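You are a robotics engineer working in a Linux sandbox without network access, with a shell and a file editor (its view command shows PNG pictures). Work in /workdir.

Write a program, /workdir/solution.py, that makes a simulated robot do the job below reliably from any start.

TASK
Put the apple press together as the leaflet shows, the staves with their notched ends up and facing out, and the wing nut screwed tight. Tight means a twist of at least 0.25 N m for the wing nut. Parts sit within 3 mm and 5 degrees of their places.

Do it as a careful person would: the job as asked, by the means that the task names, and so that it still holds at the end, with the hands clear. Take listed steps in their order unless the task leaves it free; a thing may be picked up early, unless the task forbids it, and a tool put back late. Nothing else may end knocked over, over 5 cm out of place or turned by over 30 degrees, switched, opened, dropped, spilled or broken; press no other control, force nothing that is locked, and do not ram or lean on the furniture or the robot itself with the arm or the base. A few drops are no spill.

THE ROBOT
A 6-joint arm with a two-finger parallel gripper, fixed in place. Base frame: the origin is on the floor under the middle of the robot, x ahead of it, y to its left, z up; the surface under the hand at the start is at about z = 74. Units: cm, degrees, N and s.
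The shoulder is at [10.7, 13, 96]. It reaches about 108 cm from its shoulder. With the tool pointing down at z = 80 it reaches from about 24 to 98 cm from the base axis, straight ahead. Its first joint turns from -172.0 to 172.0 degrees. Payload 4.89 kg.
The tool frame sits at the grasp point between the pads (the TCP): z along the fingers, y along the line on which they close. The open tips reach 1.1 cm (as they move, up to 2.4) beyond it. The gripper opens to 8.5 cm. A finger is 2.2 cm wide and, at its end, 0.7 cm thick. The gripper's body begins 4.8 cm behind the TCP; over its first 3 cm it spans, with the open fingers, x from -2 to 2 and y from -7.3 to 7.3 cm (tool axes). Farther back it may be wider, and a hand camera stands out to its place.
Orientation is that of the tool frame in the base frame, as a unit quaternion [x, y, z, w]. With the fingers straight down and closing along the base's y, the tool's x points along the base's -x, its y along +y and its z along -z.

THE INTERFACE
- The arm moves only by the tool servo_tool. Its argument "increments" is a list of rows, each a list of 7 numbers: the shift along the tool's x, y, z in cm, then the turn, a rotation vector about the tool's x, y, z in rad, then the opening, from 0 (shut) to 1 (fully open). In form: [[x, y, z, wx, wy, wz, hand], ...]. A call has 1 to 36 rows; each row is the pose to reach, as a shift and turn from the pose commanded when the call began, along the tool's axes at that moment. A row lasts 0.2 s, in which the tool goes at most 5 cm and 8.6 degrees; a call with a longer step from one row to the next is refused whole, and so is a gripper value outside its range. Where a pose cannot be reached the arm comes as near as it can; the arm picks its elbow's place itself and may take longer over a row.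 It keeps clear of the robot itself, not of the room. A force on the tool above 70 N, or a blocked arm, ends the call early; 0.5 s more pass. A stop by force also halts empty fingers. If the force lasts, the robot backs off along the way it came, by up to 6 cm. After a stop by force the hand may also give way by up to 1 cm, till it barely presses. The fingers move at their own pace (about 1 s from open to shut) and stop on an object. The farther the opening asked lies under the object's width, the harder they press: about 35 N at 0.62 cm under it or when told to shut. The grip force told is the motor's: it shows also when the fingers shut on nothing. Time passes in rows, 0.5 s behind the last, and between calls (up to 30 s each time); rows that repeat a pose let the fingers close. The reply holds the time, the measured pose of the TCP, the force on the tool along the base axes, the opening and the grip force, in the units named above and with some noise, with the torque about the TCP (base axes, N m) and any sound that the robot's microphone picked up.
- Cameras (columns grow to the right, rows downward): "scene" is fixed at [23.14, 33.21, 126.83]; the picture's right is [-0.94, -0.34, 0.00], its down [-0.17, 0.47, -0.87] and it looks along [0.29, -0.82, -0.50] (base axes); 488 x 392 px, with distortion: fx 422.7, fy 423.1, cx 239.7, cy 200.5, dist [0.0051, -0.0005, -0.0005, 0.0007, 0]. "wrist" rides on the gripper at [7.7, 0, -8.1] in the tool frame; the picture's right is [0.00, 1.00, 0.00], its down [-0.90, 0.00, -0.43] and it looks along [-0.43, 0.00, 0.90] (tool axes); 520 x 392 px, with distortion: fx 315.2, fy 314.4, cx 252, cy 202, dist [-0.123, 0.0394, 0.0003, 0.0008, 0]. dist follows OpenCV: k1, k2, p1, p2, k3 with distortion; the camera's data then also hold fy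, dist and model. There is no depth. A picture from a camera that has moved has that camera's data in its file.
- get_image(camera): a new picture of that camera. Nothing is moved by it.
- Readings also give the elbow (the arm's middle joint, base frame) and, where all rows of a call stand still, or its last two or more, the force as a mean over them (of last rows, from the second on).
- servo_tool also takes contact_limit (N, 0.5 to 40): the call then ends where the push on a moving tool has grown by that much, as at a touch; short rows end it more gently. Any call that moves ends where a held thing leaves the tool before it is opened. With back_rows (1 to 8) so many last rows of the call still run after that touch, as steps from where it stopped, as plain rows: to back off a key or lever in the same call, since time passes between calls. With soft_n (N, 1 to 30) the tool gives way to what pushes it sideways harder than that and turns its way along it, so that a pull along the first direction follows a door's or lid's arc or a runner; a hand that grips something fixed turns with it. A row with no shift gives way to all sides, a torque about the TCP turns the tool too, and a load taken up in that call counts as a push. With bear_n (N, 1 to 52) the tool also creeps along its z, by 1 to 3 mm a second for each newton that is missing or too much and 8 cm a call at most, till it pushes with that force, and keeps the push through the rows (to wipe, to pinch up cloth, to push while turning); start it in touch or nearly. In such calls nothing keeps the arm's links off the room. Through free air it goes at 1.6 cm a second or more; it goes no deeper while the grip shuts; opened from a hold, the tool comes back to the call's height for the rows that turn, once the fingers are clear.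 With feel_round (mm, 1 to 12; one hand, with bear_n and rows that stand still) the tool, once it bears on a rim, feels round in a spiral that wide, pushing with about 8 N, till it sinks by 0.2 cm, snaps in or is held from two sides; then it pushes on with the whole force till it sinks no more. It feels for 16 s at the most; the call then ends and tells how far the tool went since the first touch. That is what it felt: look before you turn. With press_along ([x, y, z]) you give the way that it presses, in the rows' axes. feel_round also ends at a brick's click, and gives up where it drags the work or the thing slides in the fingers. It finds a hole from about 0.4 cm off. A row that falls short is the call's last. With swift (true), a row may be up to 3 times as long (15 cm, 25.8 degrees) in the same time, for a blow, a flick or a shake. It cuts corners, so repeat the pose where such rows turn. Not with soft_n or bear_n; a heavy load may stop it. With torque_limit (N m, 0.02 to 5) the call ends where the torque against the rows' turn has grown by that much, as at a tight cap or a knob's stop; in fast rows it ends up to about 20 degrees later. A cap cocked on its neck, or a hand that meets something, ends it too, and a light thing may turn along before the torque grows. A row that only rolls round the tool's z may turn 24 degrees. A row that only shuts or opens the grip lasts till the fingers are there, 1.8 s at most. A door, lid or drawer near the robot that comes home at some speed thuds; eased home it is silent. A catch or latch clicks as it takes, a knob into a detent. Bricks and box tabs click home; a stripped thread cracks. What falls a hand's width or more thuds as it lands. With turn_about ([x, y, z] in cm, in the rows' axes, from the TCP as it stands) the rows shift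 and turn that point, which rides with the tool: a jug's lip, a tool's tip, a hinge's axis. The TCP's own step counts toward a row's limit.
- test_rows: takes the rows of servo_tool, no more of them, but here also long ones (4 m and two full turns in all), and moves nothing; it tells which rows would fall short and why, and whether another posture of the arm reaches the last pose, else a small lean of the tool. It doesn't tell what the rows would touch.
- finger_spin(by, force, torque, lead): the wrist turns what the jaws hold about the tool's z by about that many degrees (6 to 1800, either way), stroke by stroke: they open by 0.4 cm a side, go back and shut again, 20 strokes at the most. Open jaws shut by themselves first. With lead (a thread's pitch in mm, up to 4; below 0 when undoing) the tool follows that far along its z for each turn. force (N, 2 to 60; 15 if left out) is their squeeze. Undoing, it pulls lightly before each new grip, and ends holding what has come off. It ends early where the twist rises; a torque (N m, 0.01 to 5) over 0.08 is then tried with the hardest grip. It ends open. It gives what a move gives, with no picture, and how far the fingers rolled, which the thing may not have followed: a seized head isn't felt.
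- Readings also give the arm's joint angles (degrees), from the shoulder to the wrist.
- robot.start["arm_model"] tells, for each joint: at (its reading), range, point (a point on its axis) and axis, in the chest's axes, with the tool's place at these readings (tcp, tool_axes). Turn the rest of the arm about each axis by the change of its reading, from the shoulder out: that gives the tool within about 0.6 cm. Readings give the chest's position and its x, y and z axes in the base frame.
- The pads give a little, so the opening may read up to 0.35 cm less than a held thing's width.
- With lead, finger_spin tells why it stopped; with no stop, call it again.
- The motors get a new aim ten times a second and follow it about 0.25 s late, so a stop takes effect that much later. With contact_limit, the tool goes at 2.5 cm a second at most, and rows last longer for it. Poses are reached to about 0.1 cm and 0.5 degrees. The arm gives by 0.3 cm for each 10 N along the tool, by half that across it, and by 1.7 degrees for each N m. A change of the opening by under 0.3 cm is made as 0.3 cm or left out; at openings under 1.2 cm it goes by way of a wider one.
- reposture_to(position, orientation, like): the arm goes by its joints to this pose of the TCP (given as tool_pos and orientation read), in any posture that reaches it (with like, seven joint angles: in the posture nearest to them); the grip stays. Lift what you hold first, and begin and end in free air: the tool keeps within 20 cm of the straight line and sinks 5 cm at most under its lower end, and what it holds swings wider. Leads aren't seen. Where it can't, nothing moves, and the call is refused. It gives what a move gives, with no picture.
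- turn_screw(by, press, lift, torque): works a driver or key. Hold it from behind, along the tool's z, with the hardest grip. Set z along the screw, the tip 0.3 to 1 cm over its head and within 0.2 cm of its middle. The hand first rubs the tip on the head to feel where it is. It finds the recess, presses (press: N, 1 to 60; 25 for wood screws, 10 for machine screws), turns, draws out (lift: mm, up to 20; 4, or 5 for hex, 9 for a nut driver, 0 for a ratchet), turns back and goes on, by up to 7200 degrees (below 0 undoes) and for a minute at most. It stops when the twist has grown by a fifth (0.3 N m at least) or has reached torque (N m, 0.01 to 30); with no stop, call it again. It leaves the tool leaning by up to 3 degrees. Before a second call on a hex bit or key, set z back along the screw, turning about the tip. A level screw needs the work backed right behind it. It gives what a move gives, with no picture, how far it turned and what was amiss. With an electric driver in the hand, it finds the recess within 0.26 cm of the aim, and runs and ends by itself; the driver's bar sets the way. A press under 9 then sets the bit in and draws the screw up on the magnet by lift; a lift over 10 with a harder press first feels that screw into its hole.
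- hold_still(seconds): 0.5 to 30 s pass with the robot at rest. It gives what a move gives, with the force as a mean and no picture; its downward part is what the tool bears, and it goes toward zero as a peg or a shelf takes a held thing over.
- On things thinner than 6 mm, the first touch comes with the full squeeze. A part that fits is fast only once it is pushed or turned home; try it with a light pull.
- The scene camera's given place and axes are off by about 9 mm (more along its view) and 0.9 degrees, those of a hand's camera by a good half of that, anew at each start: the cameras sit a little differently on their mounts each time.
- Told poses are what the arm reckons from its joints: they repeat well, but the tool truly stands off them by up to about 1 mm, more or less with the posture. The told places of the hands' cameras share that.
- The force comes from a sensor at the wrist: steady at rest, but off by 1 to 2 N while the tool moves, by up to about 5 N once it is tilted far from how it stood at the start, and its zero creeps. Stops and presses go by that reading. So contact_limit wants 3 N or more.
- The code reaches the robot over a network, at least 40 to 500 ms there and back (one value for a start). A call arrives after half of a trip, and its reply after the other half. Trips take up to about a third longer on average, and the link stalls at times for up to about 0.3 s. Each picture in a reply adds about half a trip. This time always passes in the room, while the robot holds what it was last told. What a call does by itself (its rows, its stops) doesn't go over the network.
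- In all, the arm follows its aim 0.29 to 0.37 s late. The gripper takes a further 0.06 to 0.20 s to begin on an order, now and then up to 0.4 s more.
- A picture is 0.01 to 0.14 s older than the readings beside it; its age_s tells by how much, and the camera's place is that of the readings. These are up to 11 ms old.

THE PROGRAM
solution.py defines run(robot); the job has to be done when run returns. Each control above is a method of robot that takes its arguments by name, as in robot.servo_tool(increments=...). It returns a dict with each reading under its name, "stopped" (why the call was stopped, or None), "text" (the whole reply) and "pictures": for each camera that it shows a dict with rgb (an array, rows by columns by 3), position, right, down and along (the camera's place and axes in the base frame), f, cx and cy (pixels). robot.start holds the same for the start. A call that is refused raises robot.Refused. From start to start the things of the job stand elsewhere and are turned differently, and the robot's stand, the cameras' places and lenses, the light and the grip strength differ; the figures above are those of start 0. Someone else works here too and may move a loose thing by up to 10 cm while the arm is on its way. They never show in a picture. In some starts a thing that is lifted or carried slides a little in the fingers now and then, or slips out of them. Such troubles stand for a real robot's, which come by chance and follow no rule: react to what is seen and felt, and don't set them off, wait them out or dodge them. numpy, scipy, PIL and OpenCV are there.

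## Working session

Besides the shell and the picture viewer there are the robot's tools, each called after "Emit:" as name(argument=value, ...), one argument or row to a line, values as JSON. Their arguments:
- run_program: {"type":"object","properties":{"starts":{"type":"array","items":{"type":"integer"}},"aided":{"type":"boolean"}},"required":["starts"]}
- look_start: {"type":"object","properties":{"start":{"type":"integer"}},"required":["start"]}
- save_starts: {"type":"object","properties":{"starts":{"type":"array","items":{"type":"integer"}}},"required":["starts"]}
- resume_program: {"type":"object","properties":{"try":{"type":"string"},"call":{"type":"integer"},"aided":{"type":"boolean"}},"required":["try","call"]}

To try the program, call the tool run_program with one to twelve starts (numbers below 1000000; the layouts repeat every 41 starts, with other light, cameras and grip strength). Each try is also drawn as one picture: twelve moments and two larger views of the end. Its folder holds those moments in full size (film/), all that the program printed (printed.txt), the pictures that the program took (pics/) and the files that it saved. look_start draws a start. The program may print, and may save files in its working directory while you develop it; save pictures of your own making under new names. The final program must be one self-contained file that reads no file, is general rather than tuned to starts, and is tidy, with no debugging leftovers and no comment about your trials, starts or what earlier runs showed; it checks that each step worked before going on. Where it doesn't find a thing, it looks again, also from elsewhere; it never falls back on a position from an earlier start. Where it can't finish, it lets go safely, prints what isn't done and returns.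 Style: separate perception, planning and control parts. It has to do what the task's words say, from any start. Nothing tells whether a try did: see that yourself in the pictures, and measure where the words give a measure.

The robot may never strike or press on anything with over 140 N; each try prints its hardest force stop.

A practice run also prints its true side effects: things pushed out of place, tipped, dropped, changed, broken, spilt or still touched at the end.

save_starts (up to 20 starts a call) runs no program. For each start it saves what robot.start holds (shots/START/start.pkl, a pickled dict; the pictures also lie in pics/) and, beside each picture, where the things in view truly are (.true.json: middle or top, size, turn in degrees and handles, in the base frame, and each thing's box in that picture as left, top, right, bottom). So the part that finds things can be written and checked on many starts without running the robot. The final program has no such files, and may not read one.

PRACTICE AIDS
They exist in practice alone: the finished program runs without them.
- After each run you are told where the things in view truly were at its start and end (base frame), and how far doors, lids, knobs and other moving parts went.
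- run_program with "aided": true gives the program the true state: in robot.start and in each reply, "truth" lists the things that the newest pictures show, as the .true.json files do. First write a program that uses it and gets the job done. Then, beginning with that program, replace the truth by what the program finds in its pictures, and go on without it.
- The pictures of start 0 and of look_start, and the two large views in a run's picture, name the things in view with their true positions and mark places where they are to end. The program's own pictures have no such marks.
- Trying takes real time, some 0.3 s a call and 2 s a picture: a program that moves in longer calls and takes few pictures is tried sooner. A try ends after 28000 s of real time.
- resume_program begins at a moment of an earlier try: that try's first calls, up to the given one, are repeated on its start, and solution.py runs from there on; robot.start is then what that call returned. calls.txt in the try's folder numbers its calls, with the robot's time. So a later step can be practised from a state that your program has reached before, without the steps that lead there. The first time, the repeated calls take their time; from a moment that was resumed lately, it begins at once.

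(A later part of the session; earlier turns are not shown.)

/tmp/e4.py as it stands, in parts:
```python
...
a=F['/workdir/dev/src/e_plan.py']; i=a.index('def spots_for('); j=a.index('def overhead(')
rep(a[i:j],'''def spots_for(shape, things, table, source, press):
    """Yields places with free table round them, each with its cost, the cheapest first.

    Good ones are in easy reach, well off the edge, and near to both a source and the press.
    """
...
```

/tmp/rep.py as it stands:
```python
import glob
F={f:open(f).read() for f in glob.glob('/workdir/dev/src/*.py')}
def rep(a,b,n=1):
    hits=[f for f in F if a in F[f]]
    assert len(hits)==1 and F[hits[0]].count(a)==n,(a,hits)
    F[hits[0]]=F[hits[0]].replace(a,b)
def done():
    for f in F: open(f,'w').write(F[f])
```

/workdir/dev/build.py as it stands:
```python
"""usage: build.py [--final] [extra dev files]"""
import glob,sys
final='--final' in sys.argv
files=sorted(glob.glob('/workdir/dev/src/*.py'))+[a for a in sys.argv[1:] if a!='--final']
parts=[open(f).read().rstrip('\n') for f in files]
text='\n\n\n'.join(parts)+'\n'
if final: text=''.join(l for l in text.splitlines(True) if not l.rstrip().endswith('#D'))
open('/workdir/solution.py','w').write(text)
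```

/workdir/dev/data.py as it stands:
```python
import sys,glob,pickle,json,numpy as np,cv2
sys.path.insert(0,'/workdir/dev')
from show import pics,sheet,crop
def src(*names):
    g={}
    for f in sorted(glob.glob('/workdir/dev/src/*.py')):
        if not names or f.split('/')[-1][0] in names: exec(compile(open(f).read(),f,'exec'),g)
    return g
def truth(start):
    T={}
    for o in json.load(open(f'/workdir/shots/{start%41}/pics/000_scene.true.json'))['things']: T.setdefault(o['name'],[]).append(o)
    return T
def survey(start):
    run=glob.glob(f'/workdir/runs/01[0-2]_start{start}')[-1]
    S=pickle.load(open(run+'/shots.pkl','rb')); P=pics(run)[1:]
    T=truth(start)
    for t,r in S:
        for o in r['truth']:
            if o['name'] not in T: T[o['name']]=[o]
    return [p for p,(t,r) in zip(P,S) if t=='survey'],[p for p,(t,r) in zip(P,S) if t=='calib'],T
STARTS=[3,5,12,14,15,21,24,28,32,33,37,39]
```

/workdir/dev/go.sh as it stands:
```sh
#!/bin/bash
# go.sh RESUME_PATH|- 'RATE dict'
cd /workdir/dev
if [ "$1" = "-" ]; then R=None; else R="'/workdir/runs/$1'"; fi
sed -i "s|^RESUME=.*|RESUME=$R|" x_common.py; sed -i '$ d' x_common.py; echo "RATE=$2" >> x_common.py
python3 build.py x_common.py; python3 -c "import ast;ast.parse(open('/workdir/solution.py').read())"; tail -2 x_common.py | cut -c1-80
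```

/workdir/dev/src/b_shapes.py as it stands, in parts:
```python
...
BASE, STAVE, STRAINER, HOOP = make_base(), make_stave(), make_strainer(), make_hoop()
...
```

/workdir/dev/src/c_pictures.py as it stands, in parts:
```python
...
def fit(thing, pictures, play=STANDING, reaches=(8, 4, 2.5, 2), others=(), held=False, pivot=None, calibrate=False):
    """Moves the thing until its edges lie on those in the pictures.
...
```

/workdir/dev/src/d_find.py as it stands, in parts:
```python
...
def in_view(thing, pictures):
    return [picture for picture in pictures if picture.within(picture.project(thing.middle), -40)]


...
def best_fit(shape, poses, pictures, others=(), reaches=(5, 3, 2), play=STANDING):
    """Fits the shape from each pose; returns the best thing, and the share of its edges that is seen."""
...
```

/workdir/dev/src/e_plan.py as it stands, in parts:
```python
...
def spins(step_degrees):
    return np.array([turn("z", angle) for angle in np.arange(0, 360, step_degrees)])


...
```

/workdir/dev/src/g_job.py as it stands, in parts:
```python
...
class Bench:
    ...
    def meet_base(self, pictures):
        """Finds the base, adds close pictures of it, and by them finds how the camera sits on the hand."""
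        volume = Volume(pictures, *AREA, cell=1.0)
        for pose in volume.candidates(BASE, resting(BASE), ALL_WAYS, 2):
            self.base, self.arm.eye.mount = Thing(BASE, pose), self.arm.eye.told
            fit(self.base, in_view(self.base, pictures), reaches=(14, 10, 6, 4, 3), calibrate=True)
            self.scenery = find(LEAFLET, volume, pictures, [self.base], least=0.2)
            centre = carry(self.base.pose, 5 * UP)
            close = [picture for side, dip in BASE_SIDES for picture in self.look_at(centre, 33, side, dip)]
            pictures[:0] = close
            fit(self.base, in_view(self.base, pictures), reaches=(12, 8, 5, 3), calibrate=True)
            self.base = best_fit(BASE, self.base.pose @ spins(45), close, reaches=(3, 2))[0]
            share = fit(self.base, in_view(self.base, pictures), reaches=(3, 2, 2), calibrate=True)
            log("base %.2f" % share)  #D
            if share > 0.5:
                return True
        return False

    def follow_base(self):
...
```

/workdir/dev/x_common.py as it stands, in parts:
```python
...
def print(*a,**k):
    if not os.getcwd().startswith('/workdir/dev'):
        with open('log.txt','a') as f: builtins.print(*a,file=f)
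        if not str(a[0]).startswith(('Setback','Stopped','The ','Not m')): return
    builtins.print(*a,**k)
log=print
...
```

```bash
cd /workdir/dev; cat > /tmp/e1.py <<'EOF'
exec(open('/tmp/rep.py').read())
rep('''            fit(self.base, in_view(self.base, pictures), reaches=(12, 8, 5, 3), calibrate=True)
            self.base = best_fit(BASE, self.base.pose @ spins(45), close, reaches=(3, 2))[0]
            share = fit(self.base, in_view(self.base, pictures), reaches=(3, 2, 2), calibrate=True)
            log("base %.2f" % share)  #D
            if share > 0.5:
                return True
        return False
''','''            if self.calibrate(pictures, close) > 0.5:
                return True
        return False

    def calibrate(self, pictures, close):
        """Fits the base and the camera's mount, from farther afield if need be; returns the share seen in place."""
        for reaches in ((12, 8, 5, 3), (20, 14, 8, 5, 3), (32, 20, 12, 8, 5, 3), (20, 12, 8, 5, 3)):
            fit(self.base, in_view(self.base, pictures), reaches=reaches, calibrate=True)
            self.base = best_fit(BASE, self.base.pose @ spins(45), close, reaches=(3, 2))[0]
            share = fit(self.base, in_view(self.base, pictures), reaches=(3, 2, 2), calibrate=True)
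            log("base %.2f" % share)  #D
            if share > 0.8:
                break
        return share
''')
done()
EOF
python3 /tmp/e1.py; ./go.sh - '{}'; cat off.py; time OMP_NUM_THREADS=1 timeout 560 python3 t35.py 10 2.2 047_start57 047_start65 047_start80 047_start84
```

```text
    if rng.random()<RATE.get(a.load.shape.name,RATE['*']): FUSE[:]=int(rng.integ
RATE={}
from data import *
g=src(); exec(open("/workdir/dev/x_common.py").read(),g); globals().update(g)
class Fake:
    start={'orientation':[0,1,0,0],'tool_pos':[58,-5,106],'opening':8.5}
def offline(path):
    job=Job(Fake()); load_state(job,'/workdir/runs/'+path); return job
def choose(job,shape,f):
    c=job.choose([p for p in job.bench.loose if p.shape is shape],f)
    if not c: raise Setback('none')
    return c
047_start57 True base 0.91  marks 0.96 [ 0.01  0.49  0.25  0.25 -0.21  0.12] [47.04 46.99]
   err [0.26 0.35 2.4  1.03 0.12 0.28] True base 0.91  marks 0.96 -> 0.00 cm 0.00 deg base 0.00 
   err [-0.91 -0.3   0.49  0.6  -0.62 -0.64] True base 0.91  marks 0.96 -> 0.00 cm 0.00 deg base 0.00 
   err [ 0.4   0.57 -1.68  0.25  1.04  0.01] True base 0.92  marks 0.96 -> 0.00 cm 0.00 deg base 0.00 
   err [ 0.69  0.8  -1.15 -0.34 -1.03 -0.88] True base 0.92  marks 0.96 -> 0.00 cm 0.00 deg base 0.00 
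   err [-0.15  0.51  0.81 -0.37 -1.34 -0.02] True base 0.91  marks 0.96 -> 0.00 cm 0.00 deg base 0.00 
   err [ 0.7   0.28  0.83  1.53  1.15 -0.13] True base 0.91  marks 0.96 -> 0.00 cm 0.00 deg base 0.00 
   err [-1.7   0.96 -0.72  0.41 -0.7   0.27] True base 0.47 base 0.49 base 0.90  marks 0.97 -> 0.01 cm 0.01 deg base 0.00 
   err [-0.66  0.33 -1.13 -0.32 -0.61  0.31] True base 0.91  marks 0.97 -> 0.00 cm 0.01 deg base 0.00 
   err [ 0.19  0.19 -1.41 -0.12 -0.84 -0.31] True base 0.91  marks 0.96 -> 0.00 cm 0.00 deg base 0.00 
   err [ 0.14  0.08  2.3   0.12 -0.2  -0.61] True base 0.91  marks 0.96 -> 0.00 cm 0.00 deg base 0.00 
047_start65 True base 0.87  marks 0.97 [-0.47  0.1  -0.31 -0.37 -0.36  0.65] [46.56 47.22]
   err [-0.86  0.15  1.91 -1.21 -0.49 -0.58] True base 0.87  marks 0.97 -> 0.00 cm 0.00 deg base 0.00 
   err [ 0.07  0.13 -1.94  0.21  0.53  1.42] True base 0.87  marks 0.97 -> 0.00 cm 0.01 deg base 0.00 
   err [-0.07  0.88 -0.39 -1.01  0.42 -1.06] True base 0.87  marks 0.97 -> 0.00 cm 0.00 deg base 0.00 
   err [ 0.44  0.37  1.56 -0.7   0.12 -0.19] True base 0.87  marks 0.97 -> 0.00 cm 0.00 deg base 0.00 
   err [ 0.76  1.33 -0.29 -1.12 -0.63 -0.08] True base 0.87  marks 0.97 -> 0.00 cm 0.00 deg base 0.00 
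   err [-1.13  1.67  3.69 -0.39  0.69  0.3 ] True base 0.29 base 0.50 base 0.87  marks 0.97 -> 0.00 cm 0.01 deg base 0.00 
   err [ 0.92  1.29 -0.22  1.14 -0.8  -0.05] True base 0.87  marks 0.97 -> 0.00 cm 0.01 deg base 0.00 
   err [ 1.58 -0.58 -1.51 -0.57 -0.45  0.17] True base 0.87  marks 0.97 -> 0.00 cm 0.00 deg base 0.00 
   err [ 0.04  0.35 -0.08  0.02 -0.05 -0.02] True base 0.88  marks 0.97 -> 0.00 cm 0.00 deg base 0.00 
   err [-0.41  0.64  5.12 -0.21  0.64 -0.38] True base 0.11 base 0.36 base 0.86  marks 0.97 -> 0.01 cm 0.00 deg base 0.00 
047_start80 True base 0.87  marks 0.99 [ 0.38  0.03 -1.29  0.37  0.14 -0.42] [ 24.09 -74.34]
   err [ 0.74 -0.32 -0.89 -0.92 -0.91  1.97] True base 0.88  marks 0.99 -> 0.00 cm 0.01 deg base 0.00 
   err [ 0.1   0.09  1.33  0.22 -0.71 -0.76] True base 0.88  marks 0.99 -> 0.00 cm 0.00 deg base 0.00 
   err [ 0.33 -0.52  1.43 -0.39 -0.71 -0.2 ] True base 0.88  marks 0.99 -> 0.00 cm 0.00 deg base 0.00 
   err [-0.64 -0.04 -3.21 -0.39  1.03 -0.33] True base 0.89  marks 0.99 -> 0.00 cm 0.01 deg base 0.00 
   err [ 1.32  1.58 -0.71  0.69 -0.36 -0.1 ] True base 0.55 base 0.87  marks 0.99 -> 0.00 cm 0.01 deg base 0.00 
   err [-0.66  0.28  1.31  0.47  0.23 -0.62] True base 0.87  marks 0.99 -> 0.00 cm 0.00 deg base 0.00 
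   err [-0.18  0.23  0.39 -0.65  0.59  1.08] True base 0.88  marks 0.99 -> 0.00 cm 0.00 deg base 0.00 
   err [-0.01  0.77  0.19 -0.91 -0.17  1.12] True base 0.88  marks 0.99 -> 0.00 cm 0.00 deg base 0.00 
   err [-0.14 -0.21 -1.25 -0.72  2.32  0.73] True base 0.88  marks 0.99 -> 0.00 cm 0.01 deg base 0.00 
   err [ 0.03  1.15 -0.94 -0.16  0.32 -0.92] True base 0.89  marks 0.99 -> 0.00 cm 0.00 deg base 0.00 
047_start84 True base 0.93  marks 0.87 [-0.31 -0.63  0.66  0.25  0.26 -0.23] [82.32 -2.44]
   err [-1.19 -0.28 -3.65  0.8  -0.93 -0.13] True base 0.27 base 0.71 base 0.92  marks 0.87 -> 0.00 cm 0.01 deg base 0.00 
   err [ 0.49  0.11 -1.32  0.88 -0.1  -0.4 ] True base 0.93  marks 0.87 -> 0.00 cm 0.01 deg base 0.00 
   err [-0.67 -1.09  1.57 -0.66 -0.06 -1.22] True base 0.92  marks 0.87 -> 0.01 cm 0.01 deg base 0.00 
   err [-0.24  1.37 -2.08  0.08 -0.61  0.78] True base 0.93  marks 0.87 -> 0.00 cm 0.00 deg base 0.00 
   err [ 1.41  1.22 -2.35  0.51 -1.48 -1.06] True base 0.55 base 0.92  marks 0.86 -> 0.01 cm 0.01 deg base 0.00 
   err [ 0.21  0.26 -0.22  0.09  0.38 -0.89] True base 0.93  marks 0.87 -> 0.00 cm 0.00 deg base 0.00 
   err [ 0.48 -0.68  0.38  0.86  0.63 -0.13] True base 0.92  marks 0.87 -> 0.00 cm 0.01 deg base 0.00 
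   err [-0.43  0.44  1.74 -0.24  0.35 -0.71] True base 0.93  marks 0.87 -> 0.00 cm 0.00 deg base 0.00 
   err [ 0.51  0.83 -1.39  0.99 -1.02 -0.54] True base 0.93  marks 0.87 -> 0.00 cm 0.00 deg base 0.00 
   err [-1.7  -0.28 -0.45  0.88  0.44 -0.66] True base 0.92  marks 0.86 -> 0.01 cm 0.01 deg base 0.00 
real	1m47.374s
user	3m31.076s
sys	0m0.318s
```

```bash
cd /workdir; cp -r dev/src dev/src_v5
```

```text
(no output)
```

Emit:
run_program(
  starts=[57,65,67,72,76,80,84,234567],
  aided=true,
)

```text
start 57: the program ran to its end; ended at 821 s after 443 calls; force stops 0; side effects: none; picture: runs/052_start57/film.png
truly, at the start (base frame, cm): press base middle [46.2, 46.2, 84.0], turned -45.0 degrees; oak stave middle [26.2, 57.2, 79.5], turned -78.0 degrees; oak stave middle [40.7, 73.9, 79.5], turned 117.0 degrees; oak stave middle [20.1, 82.2, 79.5], turned 82.0 degrees; oak stave middle [21.7, 65.1, 79.5], turned 143.0 degrees; oak stave middle [46.0, 63.4, 79.5], turned -162.0 degrees; oak stave middle [34.1, 76.8, 79.5], turned -24.0 degrees; oak stave middle [62.2, 53.2, 79.5], turned -40.0 degrees; oak stave middle [15.6, 57.2, 79.5], turned -140.0 degrees; steel strainer middle [66.9, 42.3, 75.2], turned 47.0 degrees; iron hoop middle [63.7, 18.2, 74.9], turned -22.0 degrees; beech follower middle [78.2, 33.7, 78.6], turned -166.0 degrees; pressing block middle [32.3, 51.3, 75.2], turned -134.0 degrees; brass collar middle [22.2, 50.8, 74.6], turned -122.0 degrees; wing nut middle [7.1, 59.4, 75.2], turned -109.0 degrees; stave holder middle [31.1, 69.3, 75.3], turned -45.0 degrees
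truly, at the end (base frame, cm): press base middle [46.2, 46.2, 84.0], turned -45.0 degrees; oak stave middle [47.0, 53.1, 82.5], turned 180.0 degrees; oak stave middle [41.0, 47.0, 82.5], turned -90.0 degrees; oak stave middle [51.3, 42.7, 82.5], turned 45.0 degrees; oak stave middle [53.1, 47.0, 82.5], turned 90.0 degrees; oak stave middle [42.7, 42.7, 82.5], turned -45.0 degrees; oak stave middle [47.0, 40.9, 82.5], turned 0.0 degrees; oak stave middle [42.7, 51.3, 82.5], turned -135.0 degrees; oak stave middle [51.3, 51.3, 82.5], turned 135.0 degrees; iron hoop middle [47.1, 47.1, 86.5], turned 135.0 degrees; beech follower middle [47.0, 47.0, 84.0], turned -71.0 degrees; pressing block middle [47.1, 47.1, 89.8], turned -45.0 degrees; brass collar middle [47.0, 47.1, 91.6], turned 69.0 degrees; wing nut middle [47.0, 47.0, 93.9], turned -90.0 degrees
The press is put together and its wing nut is tight.

start 65: the program ran to its end; ended at 897 s after 509 calls; force stops 0; side effects: none; picture: runs/052_start65/film.png
truly, at the start (base frame, cm): press base middle [46.5, 46.2, 84.0], turned -2.0 degrees; oak stave middle [6.8, 65.8, 79.5], turned -121.0 degrees; oak stave middle [14.9, 27.3, 79.5], turned 147.0 degrees; oak stave middle [36.3, 61.8, 79.5], turned -16.0 degrees; oak stave middle [29.0, 61.3, 79.5], turned -19.0 degrees; oak stave middle [28.4, 31.4, 79.5], turned -99.0 degrees; oak stave middle [17.9, 40.6, 79.5], turned 179.0 degrees; oak stave middle [13.0, 62.0, 79.5], turned -151.0 degrees; oak stave middle [16.1, 35.2, 79.5], turned -80.0 degrees; steel strainer middle [67.0, 59.3, 75.2], turned -99.0 degrees; iron hoop middle [75.6, 34.4, 74.9], turned -168.0 degrees; beech follower middle [87.8, 57.0, 78.6], turned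 -10.0 degrees; pressing block middle [39.4, 28.1, 75.2], turned -50.0 degrees; brass collar middle [27.5, 38.2, 74.6], turned -111.0 degrees; wing nut middle [3.8, 29.1, 75.2], turned -59.0 degrees; stave holder middle [18.0, 51.0, 75.3], turned 0.0 degrees
truly, at the end (base frame, cm): press base middle [46.5, 46.2, 84.0], turned -2.0 degrees; oak stave middle [52.6, 47.1, 82.5], turned 88.0 degrees; oak stave middle [50.7, 42.9, 82.5], turned 43.0 degrees; oak stave middle [46.3, 41.2, 82.5], turned -2.0 degrees; oak stave middle [42.4, 51.7, 82.5], turned -137.0 degrees; oak stave middle [51.0, 51.4, 82.5], turned 133.0 degrees; oak stave middle [40.5, 47.5, 82.5], turned -92.0 degrees; oak stave middle [42.1, 43.1, 82.5], turned -47.0 degrees; oak stave middle [46.7, 53.4, 82.5], turned 178.0 degrees; iron hoop middle [46.6, 47.2, 86.5], turned -2.0 degrees; beech follower middle [46.5, 47.3, 84.0], turned -35.0 degrees; pressing block middle [46.6, 47.3, 89.8], turned 178.0 degrees; brass collar middle [46.5, 47.2, 91.6], turned 124.0 degrees; wing nut middle [46.5, 47.3, 93.9], turned -98.0 degrees
The press is put together and its wing nut is tight.

start 67: the program ran to its end; ended at 914 s after 488 calls; force stops 0; side effects: none; picture: runs/052_start67/film.png
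truly, at the start (base frame, cm): press base middle [65.3, -40.0, 84.0], turned -90.0 degrees; oak stave middle [61.8, -7.4, 79.5], turned 66.0 degrees; oak stave middle [53.5, -20.9, 79.5], turned -143.0 degrees; oak stave middle [56.7, -0.8, 79.5], turned 55.0 degrees; oak stave middle [49.8, -43.0, 79.5], turned -112.0 degrees; oak stave middle [46.3, -20.1, 79.5], turned 40.0 degrees; oak stave middle [78.2, 3.2, 79.5], turned 0.0 degrees; oak stave middle [81.7, -32.8, 79.5], turned -169.0 degrees; oak stave middle [83.2, -7.5, 79.5], turned -15.0 degrees; steel strainer middle [70.7, -57.9, 75.2], turned -175.0 degrees; iron hoop middle [52.5, -68.6, 74.9], turned 133.0 degrees; beech follower middle [90.0, -67.0, 78.6], turned 61.0 degrees; pressing block middle [60.0, -19.2, 75.2], turned -102.0 degrees; brass collar middle [47.3, -28.4, 74.6], turned 51.0 degrees; wing nut middle [50.0, -3.1, 75.2], turned -64.0 degrees; stave holder middle [71.0, -13.0, 75.3], turned -90.0 degrees
truly, at the end (base frame, cm): press base middle [65.3, -40.0, 84.0], turned -90.0 degrees; oak stave middle [70.8, -35.7, 82.5], turned 135.0 degrees; oak stave middle [72.6, -40.0, 82.5], turned 90.0 degrees; oak stave middle [70.8, -44.3, 82.5], turned 45.0 degrees; oak stave middle [62.2, -35.7, 82.5], turned -135.0 degrees; oak stave middle [60.4, -40.0, 82.5], turned -90.0 degrees; oak stave middle [66.5, -33.9, 82.5], turned 180.0 degrees; oak stave middle [66.5, -46.1, 82.5], turned 0.0 degrees; oak stave middle [62.2, -44.3, 82.5], turned -45.0 degrees; steel strainer middle [66.6, -40.1, 78.2], turned 150.0 degrees; iron hoop middle [66.4, -40.0, 86.5], turned -90.0 degrees; beech follower middle [66.5, -40.0, 84.0], turned 87.0 degrees; pressing block middle [66.5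, -40.1, 89.8], turned 90.0 degrees; brass collar middle [66.5, -40.1, 91.6], turned -39.0 degrees; wing nut middle [66.5, -40.0, 93.9], turned -174.0 degrees
Setback: the wing nut slipped out of the fingers
The press is put together and its wing nut is tight.

start 72: the program ran to its end; ended at 876 s after 425 calls; force stops 0; side effects: none; picture: runs/052_start72/film.png
truly, at the start (base frame, cm): press base middle [43.8, -40.1, 84.0], turned 5.0 degrees; oak stave middle [47.3, -6.0, 79.5], turned 70.0 degrees; oak stave middle [78.1, -17.1, 79.5], turned 161.0 degrees; oak stave middle [37.3, 1.4, 79.5], turned 56.0 degrees; oak stave middle [67.5, -17.3, 79.5], turned 61.0 degrees; oak stave middle [49.7, 4.0, 79.5], turned 67.0 degrees; oak stave middle [55.5, 5.4, 79.5], turned 88.0 degrees; oak stave middle [66.3, -36.7, 79.5], turned -57.0 degrees; oak stave middle [59.8, -36.9, 79.5], turned 144.0 degrees; steel strainer middle [62.5, -48.4, 75.2], turned -92.0 degrees; iron hoop middle [42.0, -66.0, 74.9], turned -10.0 degrees; beech follower middle [64.5, -81.4, 78.6], turned -169.0 degrees; pressing block middle [46.2, -18.2, 75.2], turned 112.0 degrees; brass collar middle [35.0, -22.5, 74.6], turned 4.0 degrees; wing nut middle [36.4, -13.2, 75.2], turned -17.0 degrees; stave holder middle [56.0, -13.0, 75.3], turned -90.0 degrees
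truly, at the end (base frame, cm): press base middle [43.8, -40.1, 84.0], turned 5.0 degrees; oak stave middle [39.8, -43.6, 82.5], turned -40.0 degrees; oak stave middle [39.0, -35.1, 82.5], turned -130.0 degrees; oak stave middle [37.6, -39.5, 82.5], turned -85.0 degrees; oak stave middle [44.2, -45.0, 82.5], turned 5.0 degrees; oak stave middle [48.3, -42.9, 82.5], turned 50.0 degrees; oak stave middle [47.6, -34.3, 82.5], turned 140.0 degrees; oak stave middle [43.1, -32.9, 82.5], turned -175.0 degrees; oak stave middle [49.7, -38.4, 82.5], turned 95.0 degrees; iron hoop middle [43.7, -39.0, 86.5], turned -175.0 degrees; beech follower middle [43.7, -39.1, 84.0], turned 41.0 degrees; pressing block middle [43.7, -39.0, 89.8], turned 5.0 degrees; brass collar middle [43.6, -39.0, 91.6], turned -26.0 degrees; wing nut middle [43.7, -39.0, 93.9], turned 170.0 degrees
The press is put together and its wing nut is tight.

start 76: the program ran to its end; ended at 948 s after 497 calls; force stops 0; side effects: none; picture: runs/052_start76/film.png
truly, at the start (base frame, cm): press base middle [65.0, 18.6, 84.0], turned -48.0 degrees; oak stave middle [65.6, 43.2, 79.5], turned 36.0 degrees; oak stave middle [31.5, 44.5, 79.5], turned 9.0 degrees; oak stave middle [53.7, 2.8, 79.5], turned -50.0 degrees; oak stave middle [47.1, 13.8, 79.5], turned 121.0 degrees; oak stave middle [59.2, 46.6, 79.5], turned 64.0 degrees; oak stave middle [56.6, 54.9, 79.5], turned -124.0 degrees; oak stave middle [45.3, 29.4, 79.5], turned 120.0 degrees; oak stave middle [93.6, 14.9, 79.5], turned 17.0 degrees; steel strainer middle [84.6, 8.7, 75.2], turned -52.0 degrees; iron hoop middle [74.1, -6.9, 74.9], turned -67.0 degrees; beech follower middle [105.4, 12.3, 78.6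], turned 37.0 degrees; pressing block middle [72.6, 36.0, 75.2], turned -3.0 degrees; brass collar middle [40.6, 39.2, 74.6], turned 107.0 degrees; wing nut middle [40.3, 19.5, 75.2], turned -177.0 degrees
truly, at the end (base frame, cm): press base middle [65.0, 18.6, 84.0], turned -48.0 degrees; oak stave middle [59.7, 19.7, 82.5], turned -94.0 degrees; oak stave middle [66.2, 25.5, 82.5], turned 177.0 degrees; oak stave middle [61.8, 23.9, 82.5], turned -139.0 degrees; oak stave middle [70.4, 23.4, 82.5], turned 131.0 degrees; oak stave middle [69.9, 14.9, 82.5], turned 42.0 degrees; oak stave middle [65.5, 13.3, 82.5], turned -3.0 degrees; oak stave middle [71.9, 19.0, 82.5], turned 87.0 degrees; oak stave middle [61.3, 15.4, 82.5], turned -49.0 degrees; steel strainer middle [65.9, 19.4, 78.2], turned 116.0 degrees; iron hoop middle [65.8, 19.4, 86.5], turned -48.0 degrees; beech follower middle [65.8, 19.4, 84.0], turned 125.0 degrees; pressing block middle [65.9, 19.4, 89.8], turned 132.0 degrees; brass collar middle [65.9, 19.4, 91.6], turned -64.0 degrees; wing nut middle [65.8, 19.4, 93.9], turned -164.0 degrees
Setback: the follower is not where it was
The press is put together and its wing nut is tight.

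start 80: the program ran to its end; ended at 1215 s after 617 calls; force stops 0; side effects: none; picture: runs/052_start80/film.png
truly, at the start (base frame, cm): press base middle [25.1, -73.6, 84.0], turned 134.0 degrees; oak stave middle [28.1, -56.2, 79.5], turned 106.0 degrees; oak stave middle [38.7, -23.2, 79.5], turned 2.0 degrees; oak stave middle [29.3, -41.9, 79.5], turned 97.0 degrees; oak stave middle [31.0, -36.1, 79.5], turned -175.0 degrees; oak stave middle [62.8, -34.8, 79.5], turned 12.0 degrees; oak stave middle [17.3, -59.1, 79.5], turned 119.0 degrees; oak stave middle [28.9, -49.3, 79.5], turned -117.0 degrees; oak stave middle [47.7, -59.6, 79.5], turned -117.0 degrees; steel strainer middle [8.2, -83.4, 75.2], turned 172.0 degrees; iron hoop middle [-3.1, -67.3, 74.9], turned 57.0 degrees; beech follower middle [-9.6, -94.7, 78.6], turned 163.0 degrees; pressing block middle [12.3, -52.2, 75.2], turned 36.0 degrees; brass collar middle [38.5, -38.4, 74.6], turned -6.0 degrees; wing nut middle [37.5, -63.2, 75.2], turned 124.0 degrees; stave holder middle [44.6, -48.8, 75.3], turned -135.0 degrees
truly, at the end (base frame, cm): press base middle [25.1, -73.6, 84.0], turned 134.0 degrees; oak stave middle [18.2, -74.3, 82.5], turned -91.0 degrees; oak stave middle [30.4, -74.5, 82.5], turned 89.0 degrees; oak stave middle [24.4, -68.3, 82.5], turned 179.0 degrees; oak stave middle [19.9, -78.6, 82.5], turned -46.0 degrees; oak stave middle [20.1, -70.0, 82.5], turned -136.0 degrees; oak stave middle [28.5, -78.7, 82.5], turned 44.0 degrees; oak stave middle [28.7, -70.1, 82.5], turned 134.0 degrees; oak stave middle [24.2, -80.4, 82.5], turned -1.0 degrees; iron hoop middle [24.2, -74.3, 86.5], turned 134.0 degrees; beech follower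 middle [24.2, -74.4, 84.0], turned -37.0 degrees; pressing block middle [24.3, -74.4, 89.8], turned -46.0 degrees; brass collar middle [24.3, -74.3, 91.6], turned 128.0 degrees; wing nut middle [24.3, -74.4, 93.9], turned -40.0 degrees
Setback: the strainer is not where it was
Setback: the stave slipped out of the fingers
Setback: the block slipped out of the fingers
Setback: the wing nut slipped out of the fingers
The press is put together and its wing nut is tight.

start 84: the program ran to its end; ended at 1227 s after 574 calls; force stops 0; side effects: none; picture: runs/052_start84/film.png
truly, at the start (base frame, cm): press base middle [81.6, -3.3, 84.0], turned -45.0 degrees; oak stave middle [83.2, 30.9, 79.5], turned 170.0 degrees; oak stave middle [71.7, 28.4, 79.5], turned -56.0 degrees; oak stave middle [64.9, 2.2, 79.5], turned -59.0 degrees; oak stave middle [88.8, 13.1, 79.5], turned 88.0 degrees; oak stave middle [44.3, 29.3, 79.5], turned 28.0 degrees; oak stave middle [52.5, -2.5, 79.5], turned -149.0 degrees; oak stave middle [44.6, 9.2, 79.5], turned 178.0 degrees; oak stave middle [49.6, 30.8, 79.5], turned 124.0 degrees; steel strainer middle [71.6, -18.6, 75.2], turned -152.0 degrees; iron hoop middle [94.0, -25.8, 74.9], turned 91.0 degrees; beech follower middle [105.2, -10.2, 78.6], turned -131.0 degrees; pressing block middle [58.7, 10.5, 75.2], turned -105.0 degrees; brass collar middle [65.4, 41.4, 74.6], turned -15.0 degrees; wing nut middle [60.8, -5.3, 75.2], turned 82.0 degrees; stave holder middle [66.5, 19.8, 75.3], turned -45.0 degrees
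truly, at the end (base frame, cm): press base middle [81.6, -3.3, 84.0], turned -45.0 degrees; oak stave middle [82.4, 3.6, 82.5], turned -180.0 degrees; oak stave middle [76.3, -2.4, 82.5], turned -90.0 degrees; oak stave middle [86.7, -6.8, 82.5], turned 45.0 degrees; oak stave middle [86.7, 1.8, 82.5], turned 135.0 degrees; oak stave middle [82.4, -8.5, 82.5], turned 0.0 degrees; oak stave middle [88.5, -2.5, 82.5], turned 90.0 degrees; oak stave middle [78.1, -6.7, 82.5], turned -45.0 degrees; oak stave middle [78.1, 1.9, 82.5], turned -135.0 degrees; iron hoop middle [82.3, -2.5, 86.5], turned 135.0 degrees; beech follower middle [82.3, -2.4, 84.0], turned -89.0 degrees; pressing block middle [82.3, -2.5, 89.8], turned 135.0 degrees; brass collar middle [82.3, -2.4, 91.6], turned 177.0 degrees; wing nut middle [82.4, -2.4, 93.9], turned -138.0 degrees
Setback: the stave slipped out of the fingers
Setback: the wing nut slipped out of the fingers
The press is put together and its wing nut is tight.

start 234567: the program ran to its end; ended at 777 s after 437 calls; force stops 0; side effects: none; picture: runs/052_start234567/film.png
truly, at the start (base frame, cm): press base middle [50.2, -40.9, 84.0], turned -89.0 degrees; oak stave middle [58.6, 1.2, 79.5], turned 113.0 degrees; oak stave middle [34.8, -32.2, 79.5], turned -178.0 degrees; oak stave middle [40.8, 1.8, 79.5], turned 11.0 degrees; oak stave middle [67.9, -13.7, 79.5], turned 21.0 degrees; oak stave middle [50.4, 3.7, 79.5], turned -89.0 degrees; oak stave middle [63.8, -20.8, 79.5], turned -140.0 degrees; oak stave middle [40.1, -11.5, 79.5], turned 132.0 degrees; oak stave middle [44.9, -25.2, 79.5], turned -75.0 degrees; steel strainer middle [60.1, -60.1, 75.2], turned -133.0 degrees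; iron hoop middle [39.9, -69.8, 74.9], turned 77.0 degrees; beech follower middle [62.5, -75.1, 78.6], turned 67.0 degrees; pressing block middle [33.3, -41.3, 75.2], turned 69.0 degrees; brass collar middle [65.4, -39.7, 74.6], turned -164.0 degrees; wing nut middle [74.9, -8.9, 75.2], turned 127.0 degrees
truly, at the end (base frame, cm): press base middle [50.2, -40.9, 84.0], turned -89.0 degrees; oak stave middle [51.4, -46.9, 82.5], turned 1.0 degrees; oak stave middle [51.3, -34.8, 82.5], turned -179.0 degrees; oak stave middle [55.7, -45.1, 82.5], turned 46.0 degrees; oak stave middle [47.0, -36.6, 82.5], turned -134.0 degrees; oak stave middle [57.4, -40.8, 82.5], turned 91.0 degrees; oak stave middle [45.3, -40.9, 82.5], turned -90.0 degrees; oak stave middle [55.6, -36.5, 82.5], turned 135.0 degrees; oak stave middle [47.1, -45.2, 82.5], turned -44.0 degrees; steel strainer middle [51.4, -40.8, 78.2], turned 45.0 degrees; iron hoop middle [51.4, -40.8, 86.5], turned -90.0 degrees; beech follower middle [51.4, -40.8, 84.0], turned 106.0 degrees; pressing block middle [51.3, -40.8, 89.8], turned 91.0 degrees; brass collar middle [51.4, -40.8, 91.6], turned -159.0 degrees; wing nut middle [51.4, -40.8, 93.9], turned 173.0 degrees
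Setback: the follower is not where it was
The press is put together and its wing nut is tight.
```

```bash
cd /workdir/dev; python3 rep2.py 052 | cut -c1-220 | head -90; grep -h "tight after" ../runs/052*/log.txt
```

```text
== 052_start57 <wing n H3.0/45>
 The press is put together and its wing nut is tight.
== 052_start65 seat1:0.01 seat1:1.60 seat2:0.03 <wing n H6.1/45> {wing 1.17 z75.2 d0,1.0,0} 0.11 <wing n H3.0/45>
 The press is put together and its wing nut is tight.
== 052_start67 <wing n H4.7/30> [334@655] the wing nut OUT {wing 1.18 z75.2 d0.3,1.0,0 FREE} {wing 1.18 z75.2 d0.3,1.0,0 FREE} 0.07 <wing n H3.1/37> <wing n 0.0/0>
 The press is put together and its wing nut is tight.
== 052_start72 <wing n H3.2/45>
 The press is put together and its wing nut is tight.
== 052_start76 seat1:0.04 <stave H4.7/24>
 [315@588] the follower is not where it was {follow 1.23 z78.5 d0,0,1.0} 0.08 <follow 1.2/28> <wing n H3.0/45>
 The press is put together and its wing nut is tight.
== 052_start80
 [37@49] the strainer is not where it was {strain 1.20 z75.2 d0,0,1.0} 0.23 <strain 2.0/38> [176@358] the stave OUT {stave 1.13 z74.7 d-1.0,0,0} {stave 1.15 z74.7 d-1.0,0,0} 0.10 <stave 1.7/24> <stave H6.9/22> [379@737] 
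 The press is put together and its wing nut is tight.
== 052_start84 [57@144] the stave OUT {stave 1.02 z74.7 d-1.0,0,0} {stave 1.05 z74.7 d-1.0,0,0} 0.07 <stave 0.5/40> <stave H10.6/22> {stave 1.15 z74.7 d-1.0,0,0} {stave 1.17 z74.7 d-1.0,0,0} 0.10 <stave H5.0/45> <wing n 
 The press is put together and its wing nut is tight.
== 052_start234567
 [261@456] the follower is not where it was {follow 1.25 z78.5 d0,0,1.0} 0.11 <follow 1.2/28> <wing n H3.1/38>
 The press is put together and its wing nut is tight.
   tight after 2174.048268936207
   tight after 2173.793220620032
   tight after 2173.188827624888
   tight after 2172.917202062248
   tight after 2172.7481930780173
   tight after 2211.1244044443574
   tight after 2169.963866145963
   tight after 2172.8003115098068
```

```bash
cd /workdir/dev; python3 build.py --final; cd ..; wc solution.py; awk 'length>120{print FILENAME": "FNR": "length}' solution.py; grep -n "#D\|log(\|say(\|keep(\|overlay(\|sabotage\|pickle\|truth\|open(" solution.py; python3 -m pyflakes solution.py 2>&1 | head; python3 - <<'EOF'
import ast,re,collections
src=open('/workdir/solution.py').read(); t=ast.parse(src)
names=collections.Counter(re.findall(r'[A-Za-z_][A-Za-z_0-9]*',src))
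defs=set()
for n in ast.walk(t):
    if isinstance(n,(ast.FunctionDef,ast.ClassDef)): defs.add(n.name)
    if isinstance(n,ast.Name) and isinstance(n.ctx,ast.Store): defs.add(n.id)
    if isinstance(n,ast.Attribute) and isinstance(n.ctx,ast.Store): defs.add(n.attr)
print([d for d in defs if names[d]<2])
import builtins
stored=defs|{a.arg for n in ast.walk(t) if isinstance(n,ast.arguments) for a in n.args+n.kwonlyargs+([n.vararg] if n.vararg else [])+([n.kwarg] if n.kwarg else [])}|{al.asname or al.name for n in ast.walk(t) if isinstance(n,(ast.Import,ast.ImportFrom)) for al in n.names}|{n.name for n in ast.walk(t) if isinstance(n,ast.ExceptHandler)}
print({n.id for n in ast.walk(t) if isinstance(n,ast.Name) and isinstance(n.ctx,ast.Load) and n.id not in stored and not hasattr(builtins,n.id)})
EOF
grep -n "#" solution.py | grep -v "# ====" 
```

```text
  2269  13464 112760 solution.py
452:    logarithm, found = np.log(image + 0.1), 0
474:        tint = np.log(pixels / pixels[:, 1:2])
python3.13: No module named pyflakes
[]
set()
19:# Geometry
246:# Shapes of the things and of the hand
248:# Each part's origin is the middle of its underside.  A stave's notch faces its +x.
421:# Perception: pictures, colours and the fitting of shapes to edges
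424:# Hue is (G - B) / (R - B) and saturation (R - B) / R, with the table taken as grey.
425:# Each colour: the ranges of hue and of saturation that belong to it.
572:LONG_EDGE = 8  # the errors along one straight edge go together, so it is worth only so many points
663:# How far a pose may be off in a fit: along three axes, and about them in radians.
705:# Perception: finding things on the table
1056:# Planning: the arm's joints, room to move, grasps and routes
1359:    path = path[int(np.isnan(joints_for(path[:1])).any()):]  # it may begin at the very end of the reach
1627:# Control: moving the arm and working the gripper
1746:# The job
1755:# The offsets at which a part is tried in its place; each LOOK begins with a new picture.
1759:# From where to look at a point: degrees round from the robot's side, and degrees below level.
2267:        except Exception as error:  # whatever ends the work, the hand is still to be emptied and drawn back
```

```bash
cd /workdir; cp solution.py dev/final_1.py; python3 -c "print([s%41 for s in (163,300,1234,4321,20000,31415,271828,600001)])"
```

```text
[40, 13, 4, 16, 33, 9, 39, 7]
```

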